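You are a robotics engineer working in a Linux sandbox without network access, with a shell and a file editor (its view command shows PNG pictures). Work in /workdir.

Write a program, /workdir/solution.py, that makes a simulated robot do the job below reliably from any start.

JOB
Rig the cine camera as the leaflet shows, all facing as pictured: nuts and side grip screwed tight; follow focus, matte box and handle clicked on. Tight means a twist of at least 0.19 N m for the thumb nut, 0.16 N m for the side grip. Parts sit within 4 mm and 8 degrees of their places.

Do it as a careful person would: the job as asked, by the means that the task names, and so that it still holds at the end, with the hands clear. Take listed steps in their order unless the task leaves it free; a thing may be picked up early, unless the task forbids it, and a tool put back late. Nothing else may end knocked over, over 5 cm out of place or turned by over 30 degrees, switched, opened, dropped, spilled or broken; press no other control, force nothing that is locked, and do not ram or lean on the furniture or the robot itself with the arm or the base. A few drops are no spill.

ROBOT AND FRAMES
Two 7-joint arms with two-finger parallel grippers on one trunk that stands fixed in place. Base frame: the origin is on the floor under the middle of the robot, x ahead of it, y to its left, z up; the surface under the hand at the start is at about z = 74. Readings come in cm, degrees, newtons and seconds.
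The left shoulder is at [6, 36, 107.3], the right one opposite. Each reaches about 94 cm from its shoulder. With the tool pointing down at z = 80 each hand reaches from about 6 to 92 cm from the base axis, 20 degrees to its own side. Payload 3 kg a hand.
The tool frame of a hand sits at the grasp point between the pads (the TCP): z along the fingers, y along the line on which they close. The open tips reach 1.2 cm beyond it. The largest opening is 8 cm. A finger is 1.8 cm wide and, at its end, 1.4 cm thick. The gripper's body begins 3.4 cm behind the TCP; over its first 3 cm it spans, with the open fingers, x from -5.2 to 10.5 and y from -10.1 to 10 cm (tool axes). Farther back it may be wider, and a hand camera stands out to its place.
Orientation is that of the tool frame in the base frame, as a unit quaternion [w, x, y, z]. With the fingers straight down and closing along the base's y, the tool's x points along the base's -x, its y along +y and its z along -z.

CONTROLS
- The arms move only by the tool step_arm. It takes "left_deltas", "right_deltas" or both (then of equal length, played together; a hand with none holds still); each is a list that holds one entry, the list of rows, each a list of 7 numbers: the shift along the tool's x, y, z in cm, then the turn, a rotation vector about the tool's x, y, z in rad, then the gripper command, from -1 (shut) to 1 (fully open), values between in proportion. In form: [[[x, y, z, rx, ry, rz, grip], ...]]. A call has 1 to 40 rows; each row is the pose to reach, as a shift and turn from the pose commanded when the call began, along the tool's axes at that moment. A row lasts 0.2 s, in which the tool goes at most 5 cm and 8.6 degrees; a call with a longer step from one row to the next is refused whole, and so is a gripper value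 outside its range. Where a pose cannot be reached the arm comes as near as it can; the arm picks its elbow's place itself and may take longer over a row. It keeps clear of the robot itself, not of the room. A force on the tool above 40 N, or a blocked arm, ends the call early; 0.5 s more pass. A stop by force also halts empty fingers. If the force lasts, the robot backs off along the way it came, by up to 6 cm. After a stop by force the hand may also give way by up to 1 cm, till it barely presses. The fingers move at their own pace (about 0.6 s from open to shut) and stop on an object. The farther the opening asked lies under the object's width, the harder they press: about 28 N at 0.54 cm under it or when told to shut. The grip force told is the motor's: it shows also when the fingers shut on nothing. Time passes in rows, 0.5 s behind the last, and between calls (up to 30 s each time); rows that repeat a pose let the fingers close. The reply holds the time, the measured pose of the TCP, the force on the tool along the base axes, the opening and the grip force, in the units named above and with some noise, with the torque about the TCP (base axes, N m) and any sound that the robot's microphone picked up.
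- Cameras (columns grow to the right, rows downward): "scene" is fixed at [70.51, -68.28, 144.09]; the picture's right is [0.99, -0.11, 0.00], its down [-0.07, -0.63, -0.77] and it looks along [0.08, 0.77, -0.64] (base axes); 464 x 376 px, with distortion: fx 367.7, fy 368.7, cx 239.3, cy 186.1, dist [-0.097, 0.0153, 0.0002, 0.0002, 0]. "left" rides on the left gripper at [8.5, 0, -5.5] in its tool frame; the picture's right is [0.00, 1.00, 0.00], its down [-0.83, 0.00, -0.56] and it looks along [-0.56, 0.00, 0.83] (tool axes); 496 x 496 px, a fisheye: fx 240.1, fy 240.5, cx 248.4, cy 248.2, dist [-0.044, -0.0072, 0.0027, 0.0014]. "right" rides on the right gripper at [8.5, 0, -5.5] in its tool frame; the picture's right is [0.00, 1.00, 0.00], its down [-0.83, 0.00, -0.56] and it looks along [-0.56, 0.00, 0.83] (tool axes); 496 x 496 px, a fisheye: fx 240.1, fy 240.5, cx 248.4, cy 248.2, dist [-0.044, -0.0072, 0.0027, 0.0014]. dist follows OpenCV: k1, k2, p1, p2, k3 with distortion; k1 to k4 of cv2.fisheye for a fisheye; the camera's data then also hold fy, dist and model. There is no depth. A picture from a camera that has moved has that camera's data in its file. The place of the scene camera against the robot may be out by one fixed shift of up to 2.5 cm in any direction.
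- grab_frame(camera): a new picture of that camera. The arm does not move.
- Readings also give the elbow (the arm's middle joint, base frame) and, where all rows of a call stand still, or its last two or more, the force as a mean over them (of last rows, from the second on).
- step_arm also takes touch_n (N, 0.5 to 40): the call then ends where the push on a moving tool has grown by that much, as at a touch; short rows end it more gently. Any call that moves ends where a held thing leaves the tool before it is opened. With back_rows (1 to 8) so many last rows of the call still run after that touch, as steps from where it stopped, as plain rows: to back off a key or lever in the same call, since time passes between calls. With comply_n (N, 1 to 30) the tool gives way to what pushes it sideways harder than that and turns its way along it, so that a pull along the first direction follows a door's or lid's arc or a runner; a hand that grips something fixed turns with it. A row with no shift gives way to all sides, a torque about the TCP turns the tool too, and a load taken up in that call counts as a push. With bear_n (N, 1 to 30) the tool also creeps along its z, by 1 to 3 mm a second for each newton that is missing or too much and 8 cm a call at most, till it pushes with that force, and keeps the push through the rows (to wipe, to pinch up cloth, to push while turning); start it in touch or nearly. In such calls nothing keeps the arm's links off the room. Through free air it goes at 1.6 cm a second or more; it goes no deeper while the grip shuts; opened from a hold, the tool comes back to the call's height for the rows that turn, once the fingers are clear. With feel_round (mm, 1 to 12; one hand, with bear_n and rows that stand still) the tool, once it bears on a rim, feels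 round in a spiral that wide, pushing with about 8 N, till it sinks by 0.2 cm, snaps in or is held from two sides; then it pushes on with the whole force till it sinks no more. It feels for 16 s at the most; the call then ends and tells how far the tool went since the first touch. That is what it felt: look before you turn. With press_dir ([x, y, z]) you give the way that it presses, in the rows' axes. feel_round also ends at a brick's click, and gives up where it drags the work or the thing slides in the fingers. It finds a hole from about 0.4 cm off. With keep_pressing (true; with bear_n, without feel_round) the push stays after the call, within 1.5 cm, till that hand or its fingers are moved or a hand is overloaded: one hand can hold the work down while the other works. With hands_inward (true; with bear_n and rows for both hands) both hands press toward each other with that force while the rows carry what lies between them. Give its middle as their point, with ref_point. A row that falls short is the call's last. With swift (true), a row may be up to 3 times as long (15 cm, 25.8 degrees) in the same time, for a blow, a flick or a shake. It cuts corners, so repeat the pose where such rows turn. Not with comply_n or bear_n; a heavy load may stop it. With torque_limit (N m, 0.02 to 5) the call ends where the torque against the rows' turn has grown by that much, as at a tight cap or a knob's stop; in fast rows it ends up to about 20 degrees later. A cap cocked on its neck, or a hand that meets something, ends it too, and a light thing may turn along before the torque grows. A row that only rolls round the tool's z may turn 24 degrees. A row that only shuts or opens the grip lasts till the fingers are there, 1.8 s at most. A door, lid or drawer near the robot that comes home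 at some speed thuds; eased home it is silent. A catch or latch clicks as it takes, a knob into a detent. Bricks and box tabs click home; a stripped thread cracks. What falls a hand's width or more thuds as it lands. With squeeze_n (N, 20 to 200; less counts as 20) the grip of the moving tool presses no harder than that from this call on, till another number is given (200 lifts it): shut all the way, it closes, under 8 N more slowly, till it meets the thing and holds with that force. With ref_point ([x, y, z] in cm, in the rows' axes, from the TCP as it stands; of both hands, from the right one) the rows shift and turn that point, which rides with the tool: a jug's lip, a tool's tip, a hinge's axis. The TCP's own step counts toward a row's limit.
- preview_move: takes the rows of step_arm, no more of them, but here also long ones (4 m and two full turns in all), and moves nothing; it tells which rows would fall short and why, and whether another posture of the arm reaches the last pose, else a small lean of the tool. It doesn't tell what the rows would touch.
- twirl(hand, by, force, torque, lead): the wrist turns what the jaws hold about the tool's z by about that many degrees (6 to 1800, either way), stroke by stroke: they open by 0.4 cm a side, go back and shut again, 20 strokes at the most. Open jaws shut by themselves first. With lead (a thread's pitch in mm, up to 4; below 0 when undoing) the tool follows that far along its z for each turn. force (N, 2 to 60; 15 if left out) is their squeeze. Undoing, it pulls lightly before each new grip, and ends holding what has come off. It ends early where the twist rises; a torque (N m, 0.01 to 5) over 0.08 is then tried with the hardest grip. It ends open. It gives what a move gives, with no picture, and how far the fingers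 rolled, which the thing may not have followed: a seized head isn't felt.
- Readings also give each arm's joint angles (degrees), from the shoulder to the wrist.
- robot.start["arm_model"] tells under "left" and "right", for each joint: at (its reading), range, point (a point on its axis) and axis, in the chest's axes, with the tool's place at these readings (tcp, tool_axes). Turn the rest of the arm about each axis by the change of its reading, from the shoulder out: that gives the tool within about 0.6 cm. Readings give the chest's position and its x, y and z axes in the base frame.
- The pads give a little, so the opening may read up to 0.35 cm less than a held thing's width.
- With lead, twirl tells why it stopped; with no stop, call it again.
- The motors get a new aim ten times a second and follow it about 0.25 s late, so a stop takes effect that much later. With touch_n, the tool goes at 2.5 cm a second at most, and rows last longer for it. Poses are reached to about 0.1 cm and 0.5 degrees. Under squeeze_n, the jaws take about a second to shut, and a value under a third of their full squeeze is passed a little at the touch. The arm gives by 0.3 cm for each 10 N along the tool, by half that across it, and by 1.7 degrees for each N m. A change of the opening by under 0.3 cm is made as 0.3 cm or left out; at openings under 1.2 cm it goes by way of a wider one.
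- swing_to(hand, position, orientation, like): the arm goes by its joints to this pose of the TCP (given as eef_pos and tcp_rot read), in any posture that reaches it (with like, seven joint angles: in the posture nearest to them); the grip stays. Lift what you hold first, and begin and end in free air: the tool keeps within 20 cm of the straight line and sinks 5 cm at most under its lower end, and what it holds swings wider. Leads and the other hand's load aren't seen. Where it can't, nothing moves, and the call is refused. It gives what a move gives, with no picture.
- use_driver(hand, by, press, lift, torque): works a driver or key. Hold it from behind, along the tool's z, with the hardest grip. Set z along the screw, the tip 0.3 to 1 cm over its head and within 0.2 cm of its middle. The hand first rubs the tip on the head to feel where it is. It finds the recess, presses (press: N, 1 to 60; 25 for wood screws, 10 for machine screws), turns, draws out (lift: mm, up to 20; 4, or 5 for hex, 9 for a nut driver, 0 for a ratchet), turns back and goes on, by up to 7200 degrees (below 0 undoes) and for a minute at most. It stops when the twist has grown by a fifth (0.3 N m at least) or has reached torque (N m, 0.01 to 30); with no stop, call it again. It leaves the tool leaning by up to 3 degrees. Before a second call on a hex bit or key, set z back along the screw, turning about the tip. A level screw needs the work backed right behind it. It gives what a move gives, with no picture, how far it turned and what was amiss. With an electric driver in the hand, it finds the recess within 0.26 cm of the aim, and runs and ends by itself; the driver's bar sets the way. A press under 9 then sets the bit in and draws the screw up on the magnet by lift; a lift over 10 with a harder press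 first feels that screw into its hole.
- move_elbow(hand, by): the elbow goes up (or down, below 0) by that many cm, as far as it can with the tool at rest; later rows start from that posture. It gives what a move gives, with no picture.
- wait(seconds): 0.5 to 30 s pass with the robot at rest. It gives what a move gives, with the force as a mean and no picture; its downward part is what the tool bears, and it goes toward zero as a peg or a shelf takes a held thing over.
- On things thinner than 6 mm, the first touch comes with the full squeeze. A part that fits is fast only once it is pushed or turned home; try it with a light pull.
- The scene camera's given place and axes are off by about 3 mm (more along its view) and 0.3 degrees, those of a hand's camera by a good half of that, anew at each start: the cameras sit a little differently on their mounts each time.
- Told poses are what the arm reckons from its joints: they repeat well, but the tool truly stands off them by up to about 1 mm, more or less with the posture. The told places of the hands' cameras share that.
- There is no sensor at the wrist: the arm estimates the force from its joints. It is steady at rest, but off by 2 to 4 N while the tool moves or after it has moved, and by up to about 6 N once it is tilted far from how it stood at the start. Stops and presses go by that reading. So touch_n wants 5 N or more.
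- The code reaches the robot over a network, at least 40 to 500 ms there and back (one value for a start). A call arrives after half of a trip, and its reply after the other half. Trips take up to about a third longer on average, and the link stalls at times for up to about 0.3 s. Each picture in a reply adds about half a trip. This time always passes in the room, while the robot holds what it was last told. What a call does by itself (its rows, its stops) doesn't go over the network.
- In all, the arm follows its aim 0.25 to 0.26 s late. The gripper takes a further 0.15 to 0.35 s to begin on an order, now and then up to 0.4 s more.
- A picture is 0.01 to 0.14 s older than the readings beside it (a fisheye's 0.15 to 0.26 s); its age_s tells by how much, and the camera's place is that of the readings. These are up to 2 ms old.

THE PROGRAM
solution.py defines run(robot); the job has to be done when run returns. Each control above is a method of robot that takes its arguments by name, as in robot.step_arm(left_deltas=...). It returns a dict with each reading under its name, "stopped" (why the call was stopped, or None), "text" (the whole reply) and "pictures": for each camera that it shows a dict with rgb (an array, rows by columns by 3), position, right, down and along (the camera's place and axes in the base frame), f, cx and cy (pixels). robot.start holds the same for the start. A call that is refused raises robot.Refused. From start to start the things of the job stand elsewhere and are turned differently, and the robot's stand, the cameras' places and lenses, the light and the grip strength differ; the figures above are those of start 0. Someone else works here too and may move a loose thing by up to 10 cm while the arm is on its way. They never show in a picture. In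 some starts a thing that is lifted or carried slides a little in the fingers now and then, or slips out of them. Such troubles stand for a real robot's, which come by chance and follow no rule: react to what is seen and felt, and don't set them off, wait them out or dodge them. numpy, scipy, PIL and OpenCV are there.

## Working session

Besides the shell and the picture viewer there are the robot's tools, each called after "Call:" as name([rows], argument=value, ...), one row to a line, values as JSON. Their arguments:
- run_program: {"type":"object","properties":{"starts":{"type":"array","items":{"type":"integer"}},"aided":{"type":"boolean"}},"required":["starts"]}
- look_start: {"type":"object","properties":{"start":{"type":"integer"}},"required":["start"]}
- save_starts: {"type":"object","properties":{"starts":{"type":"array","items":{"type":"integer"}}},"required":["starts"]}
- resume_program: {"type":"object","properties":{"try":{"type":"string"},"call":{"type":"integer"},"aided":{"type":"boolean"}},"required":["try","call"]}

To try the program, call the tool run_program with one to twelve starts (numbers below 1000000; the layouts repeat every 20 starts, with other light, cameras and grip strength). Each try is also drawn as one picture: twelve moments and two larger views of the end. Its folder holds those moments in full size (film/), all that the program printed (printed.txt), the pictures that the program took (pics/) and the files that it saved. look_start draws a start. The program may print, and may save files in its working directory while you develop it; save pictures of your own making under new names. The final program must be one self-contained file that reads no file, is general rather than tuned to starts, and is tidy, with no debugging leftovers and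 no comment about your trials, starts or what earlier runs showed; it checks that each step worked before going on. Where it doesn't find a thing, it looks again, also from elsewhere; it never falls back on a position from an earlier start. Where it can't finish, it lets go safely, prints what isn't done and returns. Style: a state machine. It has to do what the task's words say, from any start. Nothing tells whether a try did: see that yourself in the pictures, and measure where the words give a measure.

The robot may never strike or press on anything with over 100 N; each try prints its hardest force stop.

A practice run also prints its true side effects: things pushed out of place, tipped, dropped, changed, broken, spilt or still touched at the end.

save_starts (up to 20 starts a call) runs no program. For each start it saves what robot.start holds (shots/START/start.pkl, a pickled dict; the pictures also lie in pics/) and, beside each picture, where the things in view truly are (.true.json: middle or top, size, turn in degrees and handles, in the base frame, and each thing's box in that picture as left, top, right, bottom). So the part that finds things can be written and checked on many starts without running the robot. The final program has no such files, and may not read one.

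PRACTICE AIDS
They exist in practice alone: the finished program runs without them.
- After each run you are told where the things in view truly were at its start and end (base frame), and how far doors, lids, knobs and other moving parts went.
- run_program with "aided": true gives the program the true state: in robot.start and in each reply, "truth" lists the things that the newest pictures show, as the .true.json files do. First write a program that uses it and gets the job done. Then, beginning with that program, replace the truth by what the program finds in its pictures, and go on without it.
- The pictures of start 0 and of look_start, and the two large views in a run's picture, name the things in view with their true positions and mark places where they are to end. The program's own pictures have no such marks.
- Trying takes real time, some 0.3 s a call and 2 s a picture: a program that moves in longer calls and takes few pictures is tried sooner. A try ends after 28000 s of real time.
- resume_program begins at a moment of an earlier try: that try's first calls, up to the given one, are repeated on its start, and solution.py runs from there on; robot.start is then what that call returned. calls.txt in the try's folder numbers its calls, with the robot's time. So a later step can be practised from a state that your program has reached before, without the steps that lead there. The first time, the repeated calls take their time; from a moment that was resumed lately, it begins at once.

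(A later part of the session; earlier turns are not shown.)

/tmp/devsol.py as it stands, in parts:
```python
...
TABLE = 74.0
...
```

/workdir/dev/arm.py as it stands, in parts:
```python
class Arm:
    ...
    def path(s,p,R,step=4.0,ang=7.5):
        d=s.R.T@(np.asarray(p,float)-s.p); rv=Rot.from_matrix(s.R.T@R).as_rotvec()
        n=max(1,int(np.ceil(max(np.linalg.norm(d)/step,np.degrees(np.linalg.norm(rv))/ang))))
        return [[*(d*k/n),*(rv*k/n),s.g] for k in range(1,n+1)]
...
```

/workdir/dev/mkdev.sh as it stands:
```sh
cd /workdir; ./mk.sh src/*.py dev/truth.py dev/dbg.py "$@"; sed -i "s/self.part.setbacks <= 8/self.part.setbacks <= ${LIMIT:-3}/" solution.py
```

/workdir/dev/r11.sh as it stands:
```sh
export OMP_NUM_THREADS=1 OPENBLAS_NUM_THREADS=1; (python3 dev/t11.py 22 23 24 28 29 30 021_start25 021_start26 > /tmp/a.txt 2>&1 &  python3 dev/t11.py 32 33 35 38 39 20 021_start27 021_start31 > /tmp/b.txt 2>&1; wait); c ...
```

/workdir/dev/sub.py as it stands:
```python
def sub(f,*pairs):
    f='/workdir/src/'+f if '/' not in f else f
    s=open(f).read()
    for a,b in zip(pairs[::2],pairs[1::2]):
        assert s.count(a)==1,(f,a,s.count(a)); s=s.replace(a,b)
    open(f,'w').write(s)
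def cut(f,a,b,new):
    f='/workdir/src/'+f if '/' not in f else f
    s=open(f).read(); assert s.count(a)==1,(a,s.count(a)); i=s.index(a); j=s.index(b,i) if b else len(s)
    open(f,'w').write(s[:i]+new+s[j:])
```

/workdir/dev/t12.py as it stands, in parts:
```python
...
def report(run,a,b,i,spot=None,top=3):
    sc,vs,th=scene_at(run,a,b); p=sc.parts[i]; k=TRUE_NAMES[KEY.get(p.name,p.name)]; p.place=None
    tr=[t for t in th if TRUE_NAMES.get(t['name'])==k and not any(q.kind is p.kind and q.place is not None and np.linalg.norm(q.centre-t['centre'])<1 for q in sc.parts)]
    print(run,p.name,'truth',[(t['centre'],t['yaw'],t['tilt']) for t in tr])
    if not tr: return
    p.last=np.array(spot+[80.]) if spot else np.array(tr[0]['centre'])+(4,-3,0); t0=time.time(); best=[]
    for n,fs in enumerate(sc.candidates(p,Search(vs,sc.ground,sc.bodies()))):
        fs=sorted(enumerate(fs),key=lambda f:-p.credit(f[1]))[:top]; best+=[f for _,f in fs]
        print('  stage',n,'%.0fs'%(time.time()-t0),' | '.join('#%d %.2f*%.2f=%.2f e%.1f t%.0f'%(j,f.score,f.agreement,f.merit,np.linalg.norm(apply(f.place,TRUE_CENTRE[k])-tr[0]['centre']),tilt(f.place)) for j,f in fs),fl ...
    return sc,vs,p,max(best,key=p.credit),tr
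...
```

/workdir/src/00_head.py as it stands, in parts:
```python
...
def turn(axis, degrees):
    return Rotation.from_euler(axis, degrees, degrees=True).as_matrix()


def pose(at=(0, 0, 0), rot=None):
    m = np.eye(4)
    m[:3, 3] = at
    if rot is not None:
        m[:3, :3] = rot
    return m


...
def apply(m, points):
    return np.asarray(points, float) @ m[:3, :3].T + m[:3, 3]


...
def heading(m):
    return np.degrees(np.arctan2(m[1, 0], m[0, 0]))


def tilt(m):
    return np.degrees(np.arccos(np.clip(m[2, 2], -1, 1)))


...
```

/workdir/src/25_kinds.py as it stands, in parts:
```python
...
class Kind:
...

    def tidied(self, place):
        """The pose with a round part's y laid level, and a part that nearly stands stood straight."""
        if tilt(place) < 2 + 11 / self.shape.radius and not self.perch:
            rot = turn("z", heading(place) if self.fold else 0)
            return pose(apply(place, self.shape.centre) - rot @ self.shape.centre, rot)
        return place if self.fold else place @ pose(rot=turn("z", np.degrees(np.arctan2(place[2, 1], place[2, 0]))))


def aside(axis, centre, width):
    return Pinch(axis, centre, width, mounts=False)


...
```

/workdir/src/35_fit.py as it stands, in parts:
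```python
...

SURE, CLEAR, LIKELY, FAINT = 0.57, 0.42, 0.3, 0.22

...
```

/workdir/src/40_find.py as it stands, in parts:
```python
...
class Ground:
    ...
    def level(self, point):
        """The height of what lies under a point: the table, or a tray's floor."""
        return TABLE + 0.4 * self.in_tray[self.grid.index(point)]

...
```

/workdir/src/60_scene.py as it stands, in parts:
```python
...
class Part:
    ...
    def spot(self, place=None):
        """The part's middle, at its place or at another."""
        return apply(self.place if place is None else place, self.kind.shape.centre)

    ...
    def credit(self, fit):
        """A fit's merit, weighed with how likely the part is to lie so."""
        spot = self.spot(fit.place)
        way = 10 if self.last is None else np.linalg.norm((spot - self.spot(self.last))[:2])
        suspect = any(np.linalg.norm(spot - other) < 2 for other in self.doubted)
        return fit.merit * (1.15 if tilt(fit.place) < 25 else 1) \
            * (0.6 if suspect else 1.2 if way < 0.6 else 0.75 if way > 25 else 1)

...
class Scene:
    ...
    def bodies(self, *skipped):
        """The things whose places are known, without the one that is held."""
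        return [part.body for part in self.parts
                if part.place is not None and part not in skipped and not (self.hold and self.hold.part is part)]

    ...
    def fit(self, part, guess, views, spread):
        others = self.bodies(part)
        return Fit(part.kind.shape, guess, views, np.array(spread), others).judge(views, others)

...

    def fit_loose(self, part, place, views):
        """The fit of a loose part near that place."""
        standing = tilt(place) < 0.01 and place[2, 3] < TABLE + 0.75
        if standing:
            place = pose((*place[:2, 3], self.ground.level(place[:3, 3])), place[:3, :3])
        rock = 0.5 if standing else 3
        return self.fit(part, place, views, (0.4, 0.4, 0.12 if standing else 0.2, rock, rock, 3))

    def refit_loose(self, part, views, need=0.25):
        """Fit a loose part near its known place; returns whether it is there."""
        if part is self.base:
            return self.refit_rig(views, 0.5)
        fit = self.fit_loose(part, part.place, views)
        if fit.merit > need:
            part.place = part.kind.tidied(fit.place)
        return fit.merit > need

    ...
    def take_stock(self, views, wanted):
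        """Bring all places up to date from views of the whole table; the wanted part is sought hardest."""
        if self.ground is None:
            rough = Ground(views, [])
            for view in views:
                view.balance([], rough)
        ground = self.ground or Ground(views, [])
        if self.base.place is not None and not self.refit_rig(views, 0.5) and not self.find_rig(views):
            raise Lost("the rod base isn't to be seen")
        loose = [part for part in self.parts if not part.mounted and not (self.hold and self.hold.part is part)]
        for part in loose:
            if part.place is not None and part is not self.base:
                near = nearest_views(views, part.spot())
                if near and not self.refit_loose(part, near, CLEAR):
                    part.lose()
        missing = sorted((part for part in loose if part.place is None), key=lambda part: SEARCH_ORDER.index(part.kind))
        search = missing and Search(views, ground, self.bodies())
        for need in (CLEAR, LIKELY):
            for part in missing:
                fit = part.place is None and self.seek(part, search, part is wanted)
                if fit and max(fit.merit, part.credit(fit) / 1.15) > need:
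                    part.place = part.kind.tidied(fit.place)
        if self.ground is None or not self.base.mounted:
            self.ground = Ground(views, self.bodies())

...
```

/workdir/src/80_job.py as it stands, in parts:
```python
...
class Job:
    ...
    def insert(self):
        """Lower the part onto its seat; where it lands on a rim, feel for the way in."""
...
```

```bash
cd /workdir; python3 - <<'E'
import sys; sys.path.insert(0,'dev')
from sub import *
sub('60_scene.py','max(fit.merit, part.credit(fit) / 1.15) > need','max(fit.merit, part.credit(fit)) > need','(1.15 if tilt(fit.place) < 25 else 1)','(1 if tilt(fit.place) < 25 else 0.87)')
sub('35_fit.py','= 0.57, 0.42','= 0.5, 0.42')
sub('/workdir/dev/t12.py','q.centre-t','q.spot()-t',"p.last=np.array(spot+[80.]) if spot else np.array(tr[0]['centre'])+(4,-3,0)","p.last=pose(np.array(spot+[80.]) if spot else np.array(tr[0]['centre'])+(4,-3,0))",'sc.bodies())))','sc.bodies()),True))')
E
grep -n SURE src/*.py; bash dev/r11.sh; export OMP_NUM_THREADS=1 OPENBLAS_NUM_THREADS=1; (python3 dev/mock.py 20 22 23 24 28 29 > /tmp/a.txt 2>&1 & python3 dev/mock.py 30 32 33 35 38 39 > /tmp/b.txt 2>&1; wait); cat /tmp/a.txt /tmp/b.txt | cut -c1-200
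```

```text
src/35_fit.py:3:SURE, CLEAR, LIKELY, FAINT = 0.5, 0.42, 0.3, 0.22
src/60_scene.py:241:            if max(map(part.credit, fits), default=0) > SURE:
src/60_scene.py:263:                if part.credit(fit) > SURE and not part.sits(fit.place):
22 21s bas 57*76, ora 59*84, !!mic 64*90 (0.4 1 0)
23 18s bas 55*75
24 22s bas 56*80, cam 54*90, ora 55*79
28 21s bas 57*79, cam 54*84, !!ora 54*85 (0.7 0 12)
29 19s bas 58*79, foc 66*75
30 35s bas 55*74, cam 53*82, tea 57*86, ora 57*81
021_start25 20s bas 59*80
021_start26 31s bas 57*80, foc 60*82, !!ora 55*84 (0.4 0 0)
[0.68093218 0.8913353 ]
32 26s bas 54*78, cam 53*87, tea 55*87, ora 54*82, !!mic 73*98 (0.5 1 0)
33 26s bas 51*77, pos 59*83, cam 50*81, tea 58*85, ora 55*85, !!mic 57*89 (0.4 0 0)
35 20s bas 56*75, cam 54*80, ora 61*78
38 25s bas 59*76, cam 52*79, ora 59*83
39 29s bas 54*75, foc 61*80, ora 53*79
20 27s bas 55*75, cam 58*86, ora 56*83
021_start27 22s 
021_start31 25s bas 54*79, ora 57*82
[0.67274932 0.88511118]
start 20
   rod base l p3 MOVE lean 0/0 op 3.5/3.5 goal [70.  6. 74.] 7 cam -180 (1.3s) from [80.  4.] 7 n10 inside False
   rod base l p0 MOVE lean 0/0 op 4.3/4.3 goal [63.  8. 74.] -80 cam 3 (1.1s) from [70.  6.] 7 n18 inside True
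   follow focus l p1 MOVE lean 15/15 op 7.2/7.2 goal [74. 60. 74.] -90 cam 170 (1.9s)
   follow focus l p0 mount lean 0/0 op 3.8/2.3 goal [63. 12. 76.] -80 cam -90 (0.1s)
   battery l p0 mount lean 0/0 op 7.4/7.4 goal [65. -3. 78.] -80 cam -180 (0.8s)
The camera is rigged.
   sim 929 cpu 12
start 22
   rod base r p0 MOVE lean 0/0 op 4.3/4.3 goal [54. -1. 74.] -90 cam -159 (1.3s) from [66. -5.] 159 n21 inside True
   follow focus l p1 MOVE lean 15/15 op 7.2/7.2 goal [53. 53. 74.] -90 cam 180 (0.6s)
   follow focus l p0 mount lean 0/0 op 3.8/2.3 goal [54.  4. 76.] -90 cam -90 (0.2s)
   battery l p0 mount lean 0/0 op 7.4/7.4 goal [ 54. -12.  78.] 90 cam 180 (0.8s)
The camera is rigged.
   sim 907 cpu 10
start 23
   rod base r p0 MOVE lean 0/0 op 4.3/4.3 goal [56. -7. 74.] -90 cam 166 (1.2s) from [ 67. -18.] -166 n18 inside True
   follow focus l p1 MOVE lean 15/15 op 7.2/7.2 goal [57. 43. 74.] -90 cam 180 (0.6s)
   top plate r p1 mount lean 17/0 op 3.0/3.0 goal [ 56. -10.  85.] -90 cam 90 (0.1s)
   battery l p0 mount lean 0/0 op 7.4/7.4 goal [ 56. -18.  78.] -90 cam -180 (1.1s)
The camera is rigged.
   sim 915 cpu 10
start 24
   rod base r p0 MOVE lean 0/0 op 4.3/4.3 goal [58.  2. 74.] -90 cam 170 (1.1s) from [57. -2.] 10 n21 inside True
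   follow focus l p1 MOVE lean 15/15 op 7.2/7.2 goal [53. 50. 74.] -90 cam 180 (0.6s)
   top plate r p1 mount lean 1/0 op 3.0/3.0 goal [58. -1. 85.] -90 cam 90 (0.2s)
   battery l p0 mount lean 0/0 op 7.4/7.4 goal [58. -9. 78.] 90 cam 180 (1.2s)
The camera is rigged.
   sim 912 cpu 10
start 28
   rod base l p0 MOVE lean 0/0 op 4.3/4.3 goal [53. 10. 74.] -90 cam -9 (1.2s) from [62. 14.] 9 n19 inside True
   follow focus l p1 MOVE lean 0/0 op 7.2/7.2 goal [53. 64. 74.] -90 cam -0 (0.5s)
   follow focus l p0 mount lean 0/0 op 3.8/2.3 goal [53. 15. 76.] -90 cam -90 (0.1s)
   cine camera l p2 MOVE lean 23/23 op 7.5/7.5 goal [52. 63. 74.] 180 cam -90 (4.7s) at 1 [-3.1  0.   4.3] w5.5 $5
   cine camera l p0 mount lean 15/15 op 7.5/7.5 goal [53.  8. 78.] -90 cam 0 (0.2s)
   top plate r p1 mount lean 10/0 op 3.0/3.0 goal [53.  8. 85.] -90 cam -90 (0.1s)
   battery l p0 mount lean 0/0 op 7.4/7.4 goal [53. -0. 78.] -90 cam -180 (1.0s)
The camera is rigged.
   sim 944 cpu 15
start 29
   rod base r p0 MOVE lean 0/0 op 4.3/4.3 goal [54. -7. 74.] -90 cam -101 (1.2s) from [58. -9.] 101 n31 inside True
   follow focus l p1 MOVE lean 8/16 op 7.2/7.2 goal [54. 44. 75.] 24 cam -158 (0.2s)
   follow focus l p1 MOVE lean 31/60 op 7.2/7.2 goal [51. 48. 74.] 0 cam -90 (0.3s)
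   top plate r p1 mount lean 1/0 op 3.0/3.0 goal [ 54. -10.  85.] -90 cam -90 (0.2s)
   battery l p0 mount lean 0/0 op 7.4/7.4 goal [ 54. -18.  78.] 90 cam 180 (0.9s)
The camera is rigged.
   sim 943 cpu 10
start 30
   rod base l p0 MOVE lean 0/0 op 4.3/4.3 goal [63. 10. 74.] -80 cam -84 (1.4s) from [71.  8.] 94 n35 inside True
   follow focus l p1 MOVE lean 15/15 op 7.2/7.2 goal [64. 60. 74.] -90 cam 170 (2.1s)
   follow focus l p0 mount lean 0/0 op 3.8/2.3 goal [63. 15. 76.] -80 cam -90 (0.1s)
   battery l p0 mount lean 0/0 op 7.4/7.4 goal [65. -0. 78.] -80 cam 180 (0.8s)
   top handle r p0 mount lean 15/15 op 4.1/4.1 goal [64.  6. 86.] -80 cam 180 (0.2s)
The camera is rigged.
   sim 910 cpu 12
start 32
   rod base r p0 MOVE lean 0/0 op 4.3/4.3 goal [61. -3. 74.] -90 cam 172 (1.1s) from [66. -4.] 8 n19 inside True
   follow focus l p1 MOVE lean 15/15 op 7.2/7.2 goal [57. 46. 74.] -90 cam 180 (0.5s)
   matte box l p1 MOVE lean 61/13 op 3.0/3.0 goal [65. 42. 74.] -90 cam -0 (0.7s)
   matte box l p0 mount lean 43/0 op 3.0/3.0 goal [61.  8. 76.] -90 cam -180 (0.1s)
   top plate r p0 mount lean 10/0 op 8.0/8.0 goal [61. -6. 85.] -90 cam -90 (0.1s)
   battery l p0 mount lean 0/0 op 7.4/7.4 goal [ 61. -14.  78.] -90 cam -180 (1.1s)
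The camera is rigged.
   sim 948 cpu 10
start 33
   rod base r p0 MOVE lean 0/0 op 4.3/4.3 goal [56. -4. 74.] -90 cam 138 (1.4s) from [55. -3.] 42 n25 inside True
   follow focus l p1 MOVE lean 15/15 op 7.2/7.2 goal [64. 46. 74.] -90 cam 180 (0.6s)
   top plate r p0 mount lean 9/0 op 8.0/8.0 goal [56. -7. 85.] -90 cam -90 (0.1s)
   battery l p0 mount lean 0/0 op 7.4/7.4 goal [ 56. -15.  78.] -90 cam -180 (0.9s)
The camera is rigged.
   sim 908 cpu 10
start 35
   rod base l p2 MOVE lean 0/0 op 3.5/3.5 goal [65.  3. 74.] -19 cam -180 (1.4s) from [75.  4.] -19 n10 inside False
   rod base l p0 MOVE lean 0/0 op 4.3/4.3 goal [61.  2. 74.] -90 cam 19 (1.0s) from [65.  3.] -19 n15 inside True
   follow focus l p1 MOVE lean 15/15 op 7.2/7.2 goal [64. 53. 74.] -90 cam 180 (0.6s)
   cine camera l p2 MOVE lean 15/15 op 7.5/7.5 goal [63. 53. 74.] 180 cam -90 (4.0s) at 1 [-3.1  0.   4.3] w5.5 $5
   top plate r p1 mount lean 0/0 op 3.0/3.0 goal [61. -1. 85.] -90 cam -90 (0.1s)
   thumb nut r p0 MOVE lean 15/15 op 3.0/4.5 goal [ 55. -48.  74.] 0 cam -30 (1.0s)
   battery l p0 mount lean 0/0 op 7.4/7.4 goal [61. -9. 78.] -90 cam 180 (1.2s)
The camera is rigged.
   sim 999 cpu 17
start 38
   rod base l p0 MOVE lean 0/0 op 4.3/4.3 goal [58. 10. 74.] -80 cam 85 (1.4s) from [80. 10.] 105 n36 inside True
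   follow focus l p2 MOVE lean 24/23 op 7.1/7.1 goal [60. 61. 75.] -6 cam 161 (1.9s) at 1 [ 0.  -5.1  3.9] w5.1 $14
   follow focus l p1 MOVE lean 31/60 op 7.2/7.2 goal [58. 62. 74.] 180 cam 80 (0.4s)
   top plate r p1 mount lean 1/0 op 3.0/3.0 goal [59.  8. 85.] -80 cam -90 (0.1s)
   battery l p0 mount lean 0/0 op 7.4/7.4 goal [60. -0. 78.] -80 cam -180 (0.7s)
The camera is rigged.
   sim 980 cpu 13
start 39
   rod base l p0 MOVE lean 0/0 op 4.3/4.3 goal [54.  1. 74.] -90 cam 82 (1.3s) from [66.  0.] 98 n32 inside True
   follow focus l p1 MOVE lean 15/15 op 7.2/7.2 goal [53. 53. 74.] -90 cam -180 (0.8s)
   follow focus l p0 mount lean 0/0 op 3.8/2.3 goal [54.  5. 76.] -90 cam -90 (0.2s)
   top plate r p1 mount lean 2/0 op 3.0/3.0 goal [54. -2. 85.] -90 cam -90 (0.1s)
   battery l p0 mount lean 0/0 op 7.4/7.4 goal [ 54. -10.  78.] 90 cam 180 (0.8s)
The camera is rigged.
   sim 908 cpu 10
```

```bash
cd /workdir; python3 - <<'E'
import sys; sys.path.insert(0,'dev')
from sub import *
cut('60_scene.py','    def fit_loose(self','    def refit_loose','''    def fit_loose(self, part, place, views):
        """The fit of a loose part near that place; one that seemed to lean a little may well stand straight."""
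        low = place[2, 3] < TABLE + 0.9 and not part.kind.perch
        leaning = None if low and tilt(place) < 0.01 else self.fit(part, place, views, (0.4, 0.4, 0.2, 3, 3, 3))
        if not low or tilt(place) > 20:
            return leaning
        place = part.kind.straightened(place)
        place[2, 3] = self.ground.level(place[:3, 3])
        standing = self.fit(part, place, views, (0.4, 0.4, 0.12, 0.5, 0.5, 3))
        return leaning if leaning and leaning.merit > 1.1 * standing.merit else standing

''')
cut('25_kinds.py','    def tidied(self','def aside','''    def straightened(self, place):
        rot = turn("z", heading(place) if self.fold else 0)
        return pose(apply(place, self.shape.centre) - rot @ self.shape.centre, rot)

    def tidied(self, place):
        """The pose with a round part's y laid level, and a part that nearly stands stood straight."""
        if tilt(place) < 2 + 11 / self.shape.radius and not self.perch:
            return self.straightened(place)
        return place if self.fold else place @ pose(rot=turn("z", np.degrees(np.arctan2(place[2, 1], place[2, 0]))))


''')
E
LIMIT=5 bash dev/mkdev.sh
```

```text
(no output)
```

Call:
run_program(starts=[2,5,6,7,11,12,15,19,34,3], aided=true)

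```text
start 2: the program ran to its end; ended at 1003 s after 532 calls; force stops 0; side effects: none; picture: runs/028_start2/film.png
truly, at the start (base frame, cm): rod base middle [66.5, -3.5, 80.5], turned 159.0 degrees; cine camera middle [65.5, 26.3, 77.9], turned -90.0 degrees; orange filter frame middle [50.0, 34.5, 79.6], turned -90.0 degrees; teal filter frame middle [50.0, 39.0, 79.6], turned -90.0 degrees; brick battery middle [54.0, 22.2, 78.0], turned -90.0 degrees; top plate middle [52.4, -35.9, 76.1], turned -89.0 degrees; cage post middle [58.2, -21.8, 78.0], turned -89.0 degrees; cage post middle [58.3, -26.8, 78.0], turned -89.0 degrees; camera microphone middle [63.8, -28.3, 76.4], turned -89.0 degrees; field monitor middle [66.4, -37.7, 78.0], turned -89.0 degrees; follow focus middle [50.9, 28.0, 77.0], turned -90.0 degrees; matte box middle [67.8, 38.8, 79.7], turned -70.0 degrees; thumb nut middle [48.2, -22.0, 75.1], turned 91.0 degrees; thumb nut middle [48.3, -27.5, 75.1], turned 91.0 degrees; side grip middle [53.2, -24.4, 78.8], turned 91.0 degrees; top handle middle [69.2, -23.7, 77.4], turned -89.0 degrees
truly, at the end (base frame, cm): rod base middle [52.5, -1.0, 80.5], turned -91.0 degrees; cine camera middle [54.4, -0.6, 81.5], turned -91.0 degrees; orange filter frame middle [54.5, 9.8, 83.8], turned -91.0 degrees; teal filter frame middle [54.5, 8.0, 83.8], turned -91.0 degrees; brick battery middle [54.3, -11.4, 81.6], turned -91.0 degrees; top plate middle [54.4, -3.5, 86.1], turned -91.0 degrees; cage post middle [58.6, -5.7, 81.6], turned -67.0 degrees; cage post middle [50.1, -5.6, 81.6], turned -90.0 degrees; camera microphone middle [58.4, -1.0, 88.0], turned -90.0 degrees; field monitor middle [54.3, -5.6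, 94.6], turned -90.0 degrees; follow focus middle [52.9, 4.0, 78.6], turned -91.0 degrees; matte box middle [54.5, 9.7, 81.3], turned -91.0 degrees; thumb nut middle [58.5, -5.7, 86.7], turned 142.0 degrees; thumb nut middle [50.1, -5.6, 86.7], turned -10.0 degrees; side grip middle [46.8, -11.7, 79.4], turned 90.0 degrees; top handle middle [54.4, -2.7, 89.0], turned -91.0 degrees
thumb nut: the fingers didn't close on it
The camera is rigged.
SETBACKS {'thumb nut': 1} t 1003 cpu 68 views 90

start 5: the program ran to its end; ended at 1043 s after 516 calls; force stops 0; side effects: none; picture: runs/028_start5/film.png
truly, at the start (base frame, cm): rod base middle [60.4, 4.1, 80.5], turned 59.0 degrees; cine camera middle [59.9, 29.6, 77.9], turned 89.0 degrees; orange filter frame middle [45.0, 39.5, 79.6], turned -90.0 degrees; teal filter frame middle [45.0, 44.0, 79.6], turned -90.0 degrees; brick battery middle [49.0, 27.2, 78.0], turned -90.0 degrees; top plate middle [42.1, -36.5, 76.0], turned -105.0 degrees; cage post middle [51.5, -17.0, 78.0], turned -90.0 degrees; cage post middle [51.5, -22.0, 78.0], turned -90.0 degrees; camera microphone middle [57.0, -23.6, 76.4], turned -90.0 degrees; field monitor middle [59.5, -33.0, 78.0], turned -90.0 degrees; follow focus middle [45.9, 33.0, 77.0], turned -90.0 degrees; matte box middle [58.5, 43.8, 79.7], turned -90.0 degrees; thumb nut middle [41.5, -17.0, 75.1], turned 90.0 degrees; thumb nut middle [41.5, -22.5, 75.1], turned 90.0 degrees; side grip middle [46.5, -19.5, 78.8], turned 90.0 degrees; top handle middle [62.5, -19.0, 77.4], turned -90.0 degrees
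truly, at the end (base frame, cm): rod base middle [52.6, 3.6, 80.5], turned -91.0 degrees; cine camera middle [54.4, 4.1, 81.5], turned -91.0 degrees; orange filter frame middle [54.5, 14.4, 83.8], turned -90.0 degrees; teal filter frame middle [54.5, 12.6, 83.8], turned -90.0 degrees; brick battery middle [54.2, -6.8, 81.6], turned -91.0 degrees; top plate middle [54.3, 1.1, 86.1], turned -91.0 degrees; cage post middle [58.5, -1.1, 81.6], turned -63.0 degrees; cage post middle [50.1, -1.0, 81.6], turned -91.0 degrees; camera microphone middle [58.3, 3.6, 88.0], turned -91.0 degrees; field monitor middle [54.3, -1.0, 94.6], turned -90.0 degrees; follow focus middle [52.9, 8.6, 78.6], turned -91.0 degrees; matte box middle [54.5, 14.3, 81.3], turned -91.0 degrees; thumb nut middle [50.1, -1.0, 86.7], turned 59.0 degrees; thumb nut middle [58.5, -1.1, 86.7], turned 89.0 degrees; side grip middle [46.8, -7.1, 79.4], turned 84.0 degrees; top handle middle [54.3, 1.9, 89.0], turned -91.0 degrees
The camera is rigged.
SETBACKS {} t 1043 cpu 57 views 81

start 6: the program ran to its end; ended at 1086 s after 514 calls; force stops 0; side effects: none; picture: runs/028_start6/film.png
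truly, at the start (base frame, cm): rod base middle [60.6, 3.8, 80.5], turned 26.0 degrees; cine camera middle [70.5, 31.3, 77.9], turned -90.0 degrees; orange filter frame middle [55.0, 39.5, 79.6], turned -90.0 degrees; teal filter frame middle [55.0, 44.0, 79.6], turned -90.0 degrees; brick battery middle [59.0, 27.2, 78.0], turned -90.0 degrees; top plate middle [57.5, -31.5, 76.1], turned -144.0 degrees; cage post middle [63.6, -15.6, 78.0], turned -94.0 degrees; cage post middle [63.2, -20.6, 78.0], turned -94.0 degrees; camera microphone middle [68.6, -22.6, 76.4], turned -94.0 degrees; field monitor middle [70.5, -32.1, 78.0], turned -94.0 degrees; follow focus middle [55.9, 33.0, 77.0], turned -90.0 degrees; matte box middle [68.5, 43.8, 79.7], turned -90.0 degrees; thumb nut middle [53.6, -15.0, 75.1], turned 86.0 degrees; thumb nut middle [53.2, -20.5, 75.1], turned 86.0 degrees; side grip middle [58.4, -17.8, 78.8], turned 86.0 degrees; top handle middle [74.4, -18.4, 77.4], turned -94.0 degrees
truly, at the end (base frame, cm): rod base middle [53.9, 5.1, 80.5], turned -91.0 degrees; cine camera middle [55.8, 5.6, 81.5], turned -91.0 degrees; orange filter frame middle [55.9, 16.0, 83.8], turned -91.0 degrees; teal filter frame middle [55.9, 14.2, 83.8], turned -91.0 degrees; brick battery middle [55.7, -5.4, 81.6], turned -91.0 degrees; top plate middle [55.7, 2.6, 86.1], turned -91.0 degrees; cage post middle [51.5, 0.5, 81.6], turned -95.0 degrees; cage post middle [59.9, 0.4, 81.6], turned -69.0 degrees; camera microphone middle [59.8, 5.1, 88.0], turned -91.0 degrees; field monitor middle [55.6, 0.5, 94.6], turned -90.0 degrees; follow focus middle [54.3, 10.1, 78.6], turned -91.0 degrees; matte box middle [55.9, 15.8, 81.3], turned -91.0 degrees; thumb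 nut middle [59.9, 0.4, 86.7], turned 106.0 degrees; thumb nut middle [51.5, 0.5, 86.7], turned 46.0 degrees; side grip middle [48.2, -5.6, 79.4], turned 85.0 degrees; top handle middle [55.7, 3.4, 89.0], turned -90.0 degrees
The camera is rigged.
SETBACKS {} t 1086 cpu 54 views 84

start 7: the program ran to its end; ended at 1306 s after 547 calls; force stops 0; side effects: none; picture: runs/028_start7/film.png
truly, at the start (base frame, cm): rod base middle [65.5, -6.5, 80.5], turned -50.0 degrees; cine camera middle [70.9, 21.2, 77.9], turned -87.0 degrees; orange filter frame middle [55.0, 28.5, 79.6], turned -87.0 degrees; teal filter frame middle [54.8, 33.0, 79.6], turned -87.0 degrees; brick battery middle [59.7, 16.4, 78.0], turned -87.0 degrees; top plate middle [55.3, -43.3, 76.1], turned 165.0 degrees; cage post middle [61.5, -27.0, 78.0], turned -90.0 degrees; cage post middle [61.5, -32.0, 78.0], turned -90.0 degrees; camera microphone middle [67.0, -33.6, 76.4], turned -90.0 degrees; field monitor middle [69.5, -43.0, 78.0], turned -90.0 degrees; follow focus middle [56.3, 22.1, 77.0], turned -87.0 degrees; matte box middle [68.3, 33.5, 79.7], turned -87.0 degrees; thumb nut middle [51.5, -27.0, 75.1], turned 90.0 degrees; thumb nut middle [51.5, -32.5, 75.1], turned 90.0 degrees; side grip middle [56.5, -29.5, 78.8], turned 90.0 degrees; top handle middle [72.5, -29.0, 77.4], turned -90.0 degrees
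truly, at the end (base frame, cm): rod base middle [54.0, -4.6, 80.5], turned -90.0 degrees; cine camera middle [55.8, -4.2, 81.5], turned -90.0 degrees; orange filter frame middle [55.9, 6.2, 83.8], turned -90.0 degrees; teal filter frame middle [55.9, 4.4, 83.8], turned -90.0 degrees; brick battery middle [55.8, -15.1, 81.6], turned -90.0 degrees; top plate middle [55.8, -7.2, 86.1], turned -91.0 degrees; cage post middle [60.0, -9.4, 81.6], turned -64.0 degrees; cage post middle [51.5, -9.3, 81.6], turned -91.0 degrees; camera microphone middle [59.8, -4.6, 88.0], turned -91.0 degrees; field monitor middle [55.7, -9.3, 94.6], turned -90.0 degrees; follow focus middle [54.3, 0.3, 78.6], turned -90.0 degrees; matte box middle [55.9, 6.1, 81.3], turned -90.0 degrees; thumb nut middle [60.0, -9.3, 86.7], turned 136.0 degrees; thumb nut middle [51.6, -9.3, 86.7], turned 61.0 degrees; side grip middle [48.2, -15.4, 79.4], turned 90.0 degrees; top handle middle [55.8, -6.3, 89.0], turned -90.0 degrees
battery: it slipped out of the fingers
The camera is rigged.
SETBACKS {'battery': 1} t 1306 cpu 72 views 96

start 11: the program ran to its end; ended at 1158 s after 551 calls; force stops 0; side effects: none; picture: runs/028_start11/film.png
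truly, at the start (base frame, cm): rod base middle [56.9, -2.7, 80.5], turned 154.0 degrees; cine camera middle [65.5, 20.9, 77.9], turned -91.0 degrees; orange filter frame middle [50.2, 29.4, 79.6], turned -91.0 degrees; teal filter frame middle [50.3, 33.9, 79.6], turned -91.0 degrees; brick battery middle [54.0, 17.0, 78.0], turned -91.0 degrees; top plate middle [50.0, -48.6, 75.8], turned 123.0 degrees; cage post middle [56.5, -27.0, 78.0], turned -90.0 degrees; cage post middle [56.5, -32.0, 78.0], turned -90.0 degrees; camera microphone middle [62.0, -33.6, 76.4], turned -90.0 degrees; field monitor middle [64.5, -43.0, 78.0], turned -90.0 degrees; follow focus middle [51.0, 22.9, 77.0], turned -91.0 degrees; matte box middle [63.8, 33.5, 79.7], turned -91.0 degrees; thumb nut middle [46.5, -27.0, 75.1], turned 90.0 degrees; thumb nut middle [46.5, -32.5, 75.1], turned 90.0 degrees; side grip middle [51.5, -29.5, 78.8], turned 90.0 degrees; top handle middle [67.5, -29.0, 77.4], turned -90.0 degrees
truly, at the end (base frame, cm): rod base middle [52.4, -6.0, 80.5], turned -90.0 degrees; cine camera middle [54.2, -5.7, 81.5], turned -90.0 degrees; orange filter frame middle [54.3, 4.8, 83.8], turned -91.0 degrees; teal filter frame middle [54.3, 3.0, 83.8], turned -90.0 degrees; brick battery middle [54.1, -16.5, 81.6], turned -90.0 degrees; top plate middle [54.2, -8.6, 86.1], turned -90.0 degrees; cage post middle [50.0, -10.6, 81.6], turned -89.0 degrees; cage post middle [58.4, -10.7, 81.6], turned -67.0 degrees; camera microphone middle [58.3, -6.0, 88.0], turned -91.0 degrees; field monitor middle [54.2, -10.7, 94.6], turned -89.0 degrees; follow focus middle [52.7, -1.1, 78.6], turned -90.0 degrees; matte box middle [54.3, 4.7, 81.3], turned -90.0 degrees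; thumb nut middle [50.0, -10.7, 86.7], turned 94.0 degrees; thumb nut middle [58.4, -10.7, 86.7], turned 73.0 degrees; side grip middle [46.7, -16.8, 79.4], turned 90.0 degrees; top handle middle [54.2, -7.8, 89.0], turned -90.0 degrees
cage post: it doesn't go onto its seat
The camera is rigged.
SETBACKS {'cage post': 1} t 1158 cpu 62 views 83

start 12: the program ran to its end; ended at 1088 s after 534 calls; force stops 0; side effects: none; picture: runs/028_start12/film.png
truly, at the start (base frame, cm): rod base middle [66.1, -6.2, 80.5], turned 8.0 degrees; cine camera middle [74.1, 21.0, 77.9], turned -89.0 degrees; orange filter frame middle [58.4, 28.9, 79.6], turned -89.0 degrees; teal filter frame middle [58.3, 33.4, 79.6], turned -89.0 degrees; brick battery middle [62.7, 16.7, 78.0], turned -89.0 degrees; top plate middle [60.4, -49.0, 75.7], turned -71.0 degrees; cage post middle [66.5, -27.0, 78.0], turned -90.0 degrees; cage post middle [66.5, -32.0, 78.0], turned -90.0 degrees; camera microphone middle [72.0, -33.6, 76.4], turned -90.0 degrees; field monitor middle [74.5, -43.0, 78.0], turned -90.0 degrees; follow focus middle [59.5, 22.4, 77.0], turned -89.0 degrees; matte box middle [67.5, 44.0, 76.6], turned -80.0 degrees; thumb nut middle [56.5, -27.0, 75.1], turned 90.0 degrees; thumb nut middle [56.5, -32.5, 75.1], turned 90.0 degrees; side grip middle [61.5, -29.5, 78.8], turned 90.0 degrees; top handle middle [77.5, -29.0, 77.4], turned -90.0 degrees
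truly, at the end (base frame, cm): rod base middle [59.0, -3.5, 80.5], turned -92.0 degrees; cine camera middle [60.8, -3.1, 81.5], turned -92.0 degrees; orange filter frame middle [61.1, 7.3, 83.8], turned -92.0 degrees; teal filter frame middle [61.0, 5.5, 83.8], turned -92.0 degrees; brick battery middle [60.5, -14.0, 81.6], turned -92.0 degrees; top plate middle [60.7, -6.2, 86.1], turned -91.0 degrees; cage post middle [56.5, -8.1, 81.6], turned -91.0 degrees; cage post middle [64.9, -8.3, 81.6], turned -67.0 degrees; camera microphone middle [64.8, -3.6, 88.0], turned -91.0 degrees; field monitor middle [60.6, -8.3, 94.6], turned -91.0 degrees; follow focus middle [59.4, 1.4, 78.6], turned -92.0 degrees; matte box middle [61.1, 7.2, 81.3], turned -92.0 degrees; thumb nut middle [64.9, -8.3, 86.7], turned 148.0 degrees; thumb nut middle [56.5, -8.1, 86.7], turned 61.0 degrees; side grip middle [53.0, -14.1, 79.4], turned 88.0 degrees; top handle middle [60.7, -5.3, 89.0], turned -91.0 degrees
The camera is rigged.
SETBACKS {} t 1088 cpu 60 views 84

start 15: the program ran to its end; ended at 1113 s after 575 calls; force stops 0; side effects: none; picture: runs/028_start15/film.png
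truly, at the start (base frame, cm): rod base middle [75.0, 2.0, 80.5], turned -19.0 degrees; cine camera middle [75.4, 28.0, 77.9], turned 158.0 degrees; orange filter frame middle [58.8, 34.2, 79.6], turned -94.0 degrees; teal filter frame middle [59.1, 38.7, 79.6], turned -94.0 degrees; brick battery middle [61.8, 21.6, 78.0], turned -94.0 degrees; top plate middle [60.7, -35.0, 76.1], turned 88.0 degrees; cage post middle [66.6, -19.1, 78.0], turned -88.0 degrees; cage post middle [66.8, -24.1, 78.0], turned -88.0 degrees; camera microphone middle [72.4, -25.5, 76.4], turned -88.0 degrees; field monitor middle [75.3, -34.8, 78.0], turned -88.0 degrees; follow focus middle [59.2, 27.7, 77.0], turned -94.0 degrees; matte box middle [72.6, 37.5, 79.7], turned -94.0 degrees; thumb nut middle [56.6, -19.6, 75.1], turned 92.0 degrees; thumb nut middle [56.9, -25.0, 75.1], turned 92.0 degrees; side grip middle [61.7, -21.8, 78.8], turned 92.0 degrees; top handle middle [77.7, -20.7, 77.4], turned -88.0 degrees
truly, at the end (base frame, cm): rod base middle [58.8, 1.0, 80.5], turned -90.0 degrees; cine camera middle [60.6, 1.4, 81.5], turned -91.0 degrees; orange filter frame middle [60.6, 11.9, 83.8], turned -90.0 degrees; teal filter frame middle [60.7, 10.1, 83.8], turned -90.0 degrees; brick battery middle [60.5, -9.5, 81.6], turned -90.0 degrees; top plate middle [60.6, -1.6, 86.1], turned -90.0 degrees; cage post middle [64.7, -3.7, 81.6], turned -66.0 degrees; cage post middle [56.4, -3.6, 81.6], turned -88.0 degrees; camera microphone middle [64.7, 1.0, 88.0], turned -90.0 degrees; field monitor middle [60.6, -3.7, 94.6], turned -89.0 degrees; follow focus middle [59.1, 6.0, 78.6], turned -90.0 degrees; matte box middle [60.7, 11.7, 81.3], turned -90.0 degrees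; thumb nut middle [56.4, -3.6, 86.7], turned 87.0 degrees; thumb nut middle [64.8, -3.7, 86.7], turned 101.0 degrees; side grip middle [53.0, -9.7, 79.4], turned 93.0 degrees; top handle middle [60.6, -0.7, 89.0], turned -89.0 degrees
follow focus: it slipped out of the fingers
cage post: it doesn't go onto its seat
orange filter: it doesn't go onto its seat
The camera is rigged.
SETBACKS {'follow focus': 1, 'cage post': 1, 'orange filter': 1} t 1113 cpu 88 views 102

start 19: the program ran to its end; ended at 1246 s after 562 calls; force stops 0; side effects: none; picture: runs/028_start19/film.png
truly, at the start (base frame, cm): rod base middle [68.1, 0.5, 80.5], turned 98.0 degrees; cine camera middle [65.5, 26.3, 77.9], turned -90.0 degrees; orange filter frame middle [50.0, 34.5, 79.6], turned -90.0 degrees; teal filter frame middle [50.0, 39.0, 79.6], turned -90.0 degrees; brick battery middle [54.0, 22.2, 78.0], turned -90.0 degrees; top plate middle [51.1, -40.5, 76.1], turned -21.0 degrees; cage post middle [54.7, -21.0, 78.0], turned -84.0 degrees; cage post middle [55.2, -26.0, 78.0], turned -84.0 degrees; camera microphone middle [60.9, -27.1, 76.4], turned -84.0 degrees; field monitor middle [64.3, -36.2, 78.0], turned -84.0 degrees; follow focus middle [50.9, 28.0, 77.0], turned -90.0 degrees; matte box middle [63.5, 38.8, 79.7], turned -90.0 degrees; thumb nut middle [44.8, -22.0, 75.1], turned 96.0 degrees; thumb nut middle [45.3, -27.5, 75.1], turned 96.0 degrees; side grip middle [50.0, -24.0, 78.8], turned 96.0 degrees; top handle middle [65.9, -22.0, 77.4], turned -84.0 degrees
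truly, at the end (base frame, cm): rod base middle [52.5, 0.3, 80.5], turned -90.0 degrees; cine camera middle [54.4, 0.7, 81.5], turned -90.0 degrees; orange filter frame middle [54.3, 11.1, 83.8], turned -90.0 degrees; teal filter frame middle [54.3, 9.3, 83.8], turned -90.0 degrees; brick battery middle [54.4, -10.2, 81.6], turned -90.0 degrees; top plate middle [54.4, -2.3, 86.1], turned -90.0 degrees; cage post middle [58.5, -4.3, 81.6], turned -55.0 degrees; cage post middle [50.1, -4.3, 81.6], turned -84.0 degrees; camera microphone middle [58.4, 0.3, 88.0], turned -90.0 degrees; field monitor middle [54.4, -4.4, 94.6], turned -89.0 degrees; follow focus middle [52.8, 5.2, 78.6], turned -90.0 degrees; matte box middle [54.3, 11.0, 81.3], turned -90.0 degrees; thumb nut middle [58.6, -4.3, 86.7], turned 95.0 degrees; thumb nut middle [50.2, -4.4, 86.7], turned 64.0 degrees; side grip middle [46.9, -10.5, 79.4], turned 98.0 degrees; top handle middle [54.4, -1.4, 89.0], turned -90.0 degrees
cine camera: it slipped out of the fingers
field monitor: the right hand was held up: stopped in row 5 (right hand): the force on the tool changed by as much as was asked; the commanded pose now lies on the row's line, as far along as the tool got
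The camera is rigged.
SETBACKS {'cine camera': 1, 'field monitor': 1} t 1246 cpu 69 views 95

start 34: the program ran to its end; ended at 1087 s after 504 calls; force stops 0; side effects: none; picture: runs/028_start34/film.png
truly, at the start (base frame, cm): rod base middle [55.6, -4.5, 80.5], turned 82.0 degrees; cine camera middle [65.5, 21.3, 77.9], turned -90.0 degrees; orange filter frame middle [50.0, 29.5, 79.6], turned -90.0 degrees; teal filter frame middle [50.0, 34.0, 79.6], turned -90.0 degrees; brick battery middle [54.0, 17.2, 78.0], turned -90.0 degrees; top plate middle [50.5, -46.3, 76.0], turned -73.0 degrees; cage post middle [56.5, -27.0, 78.0], turned -90.0 degrees; cage post middle [56.5, -32.0, 78.0], turned -90.0 degrees; camera microphone middle [62.0, -33.6, 76.4], turned -90.0 degrees; field monitor middle [64.5, -43.0, 78.0], turned -90.0 degrees; follow focus middle [50.9, 23.0, 77.0], turned -90.0 degrees; matte box middle [63.0, 33.2, 79.7], turned 83.0 degrees; thumb nut middle [46.5, -27.0, 75.1], turned 90.0 degrees; thumb nut middle [46.5, -32.5, 75.1], turned 90.0 degrees; side grip middle [51.5, -29.5, 78.8], turned 90.0 degrees; top handle middle [67.5, -29.0, 77.4], turned -90.0 degrees
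truly, at the end (base frame, cm): rod base middle [52.6, -6.3, 80.5], turned -91.0 degrees; cine camera middle [54.4, -5.8, 81.5], turned -91.0 degrees; orange filter frame middle [54.6, 4.5, 83.8], turned -91.0 degrees; teal filter frame middle [54.6, 2.7, 83.8], turned -91.0 degrees; brick battery middle [54.3, -16.8, 81.6], turned -91.0 degrees; top plate middle [54.3, -8.9, 86.1], turned -91.0 degrees; cage post middle [50.1, -10.9, 81.6], turned -91.0 degrees; cage post middle [58.6, -11.1, 81.6], turned -64.0 degrees; camera microphone middle [58.4, -6.3, 88.0], turned -91.0 degrees; field monitor middle [54.3, -10.9, 94.6], turned -91.0 degrees; follow focus middle [53.0, -1.4, 78.6], turned -91.0 degrees; matte box middle [54.7, 4.4, 81.3], turned -91.0 degrees; thumb nut middle [58.6, -11.1, 86.7], turned -152.0 degrees; thumb nut middle [50.2, -10.9, 86.7], turned 59.0 degrees; side grip middle [46.7, -16.9, 79.4], turned 89.0 degrees; top handle middle [54.4, -8.0, 89.0], turned -91.0 degrees
The camera is rigged.
SETBACKS {} t 1087 cpu 55 views 81

start 3: the program ran to its end; ended at 1151 s after 514 calls; force stops 0; side effects: none; picture: runs/028_start3/film.png
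truly, at the start (base frame, cm): rod base middle [66.5, -15.8, 80.5], turned -165.0 degrees; cine camera middle [70.5, 16.3, 77.9], turned -90.0 degrees; orange filter frame middle [55.0, 24.5, 79.6], turned -90.0 degrees; teal filter frame middle [55.0, 29.0, 79.6], turned -90.0 degrees; brick battery middle [59.0, 12.2, 78.0], turned -90.0 degrees; top plate middle [58.0, -52.5, 76.0], turned 87.0 degrees; cage post middle [63.4, -31.7, 78.0], turned -90.0 degrees; cage post middle [63.4, -36.7, 78.0], turned -90.0 degrees; camera microphone middle [68.9, -38.3, 76.4], turned -90.0 degrees; field monitor middle [71.4, -47.7, 78.0], turned -90.0 degrees; follow focus middle [55.9, 18.0, 77.0], turned -90.0 degrees; matte box middle [68.5, 28.8, 79.7], turned -90.0 degrees; thumb nut middle [53.4, -31.7, 75.1], turned 90.0 degrees; thumb nut middle [53.4, -37.2, 75.1], turned 90.0 degrees; side grip middle [58.4, -34.2, 78.8], turned 90.0 degrees; top handle middle [74.4, -33.8, 77.4], turned -90.0 degrees
truly, at the end (base frame, cm): rod base middle [54.5, -7.5, 80.5], turned -91.0 degrees; cine camera middle [56.4, -7.1, 81.5], turned -91.0 degrees; orange filter frame middle [56.5, 3.3, 83.8], turned -91.0 degrees; teal filter frame middle [56.4, 1.5, 83.8], turned -91.0 degrees; brick battery middle [56.3, -18.0, 81.6], turned -90.0 degrees; top plate middle [56.4, -10.2, 86.1], turned -91.0 degrees; cage post middle [60.5, -12.3, 81.6], turned -68.0 degrees; cage post middle [52.1, -12.2, 81.6], turned -90.0 degrees; camera microphone middle [60.4, -7.6, 88.0], turned -90.0 degrees; field monitor middle [56.3, -12.3, 94.6], turned -90.0 degrees; follow focus middle [54.9, -2.6, 78.6], turned -91.0 degrees; matte box middle [56.5, 3.2, 81.3], turned -91.0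 degrees; thumb nut middle [60.5, -12.2, 86.7], turned 60.0 degrees; thumb nut middle [52.1, -12.2, 86.7], turned 61.0 degrees; side grip middle [48.8, -18.2, 79.4], turned 90.0 degrees; top handle middle [56.4, -9.3, 89.0], turned -90.0 degrees
cage post: it doesn't go onto its seat
The camera is rigged.
SETBACKS {'cage post': 1} t 1151 cpu 63 views 83
```

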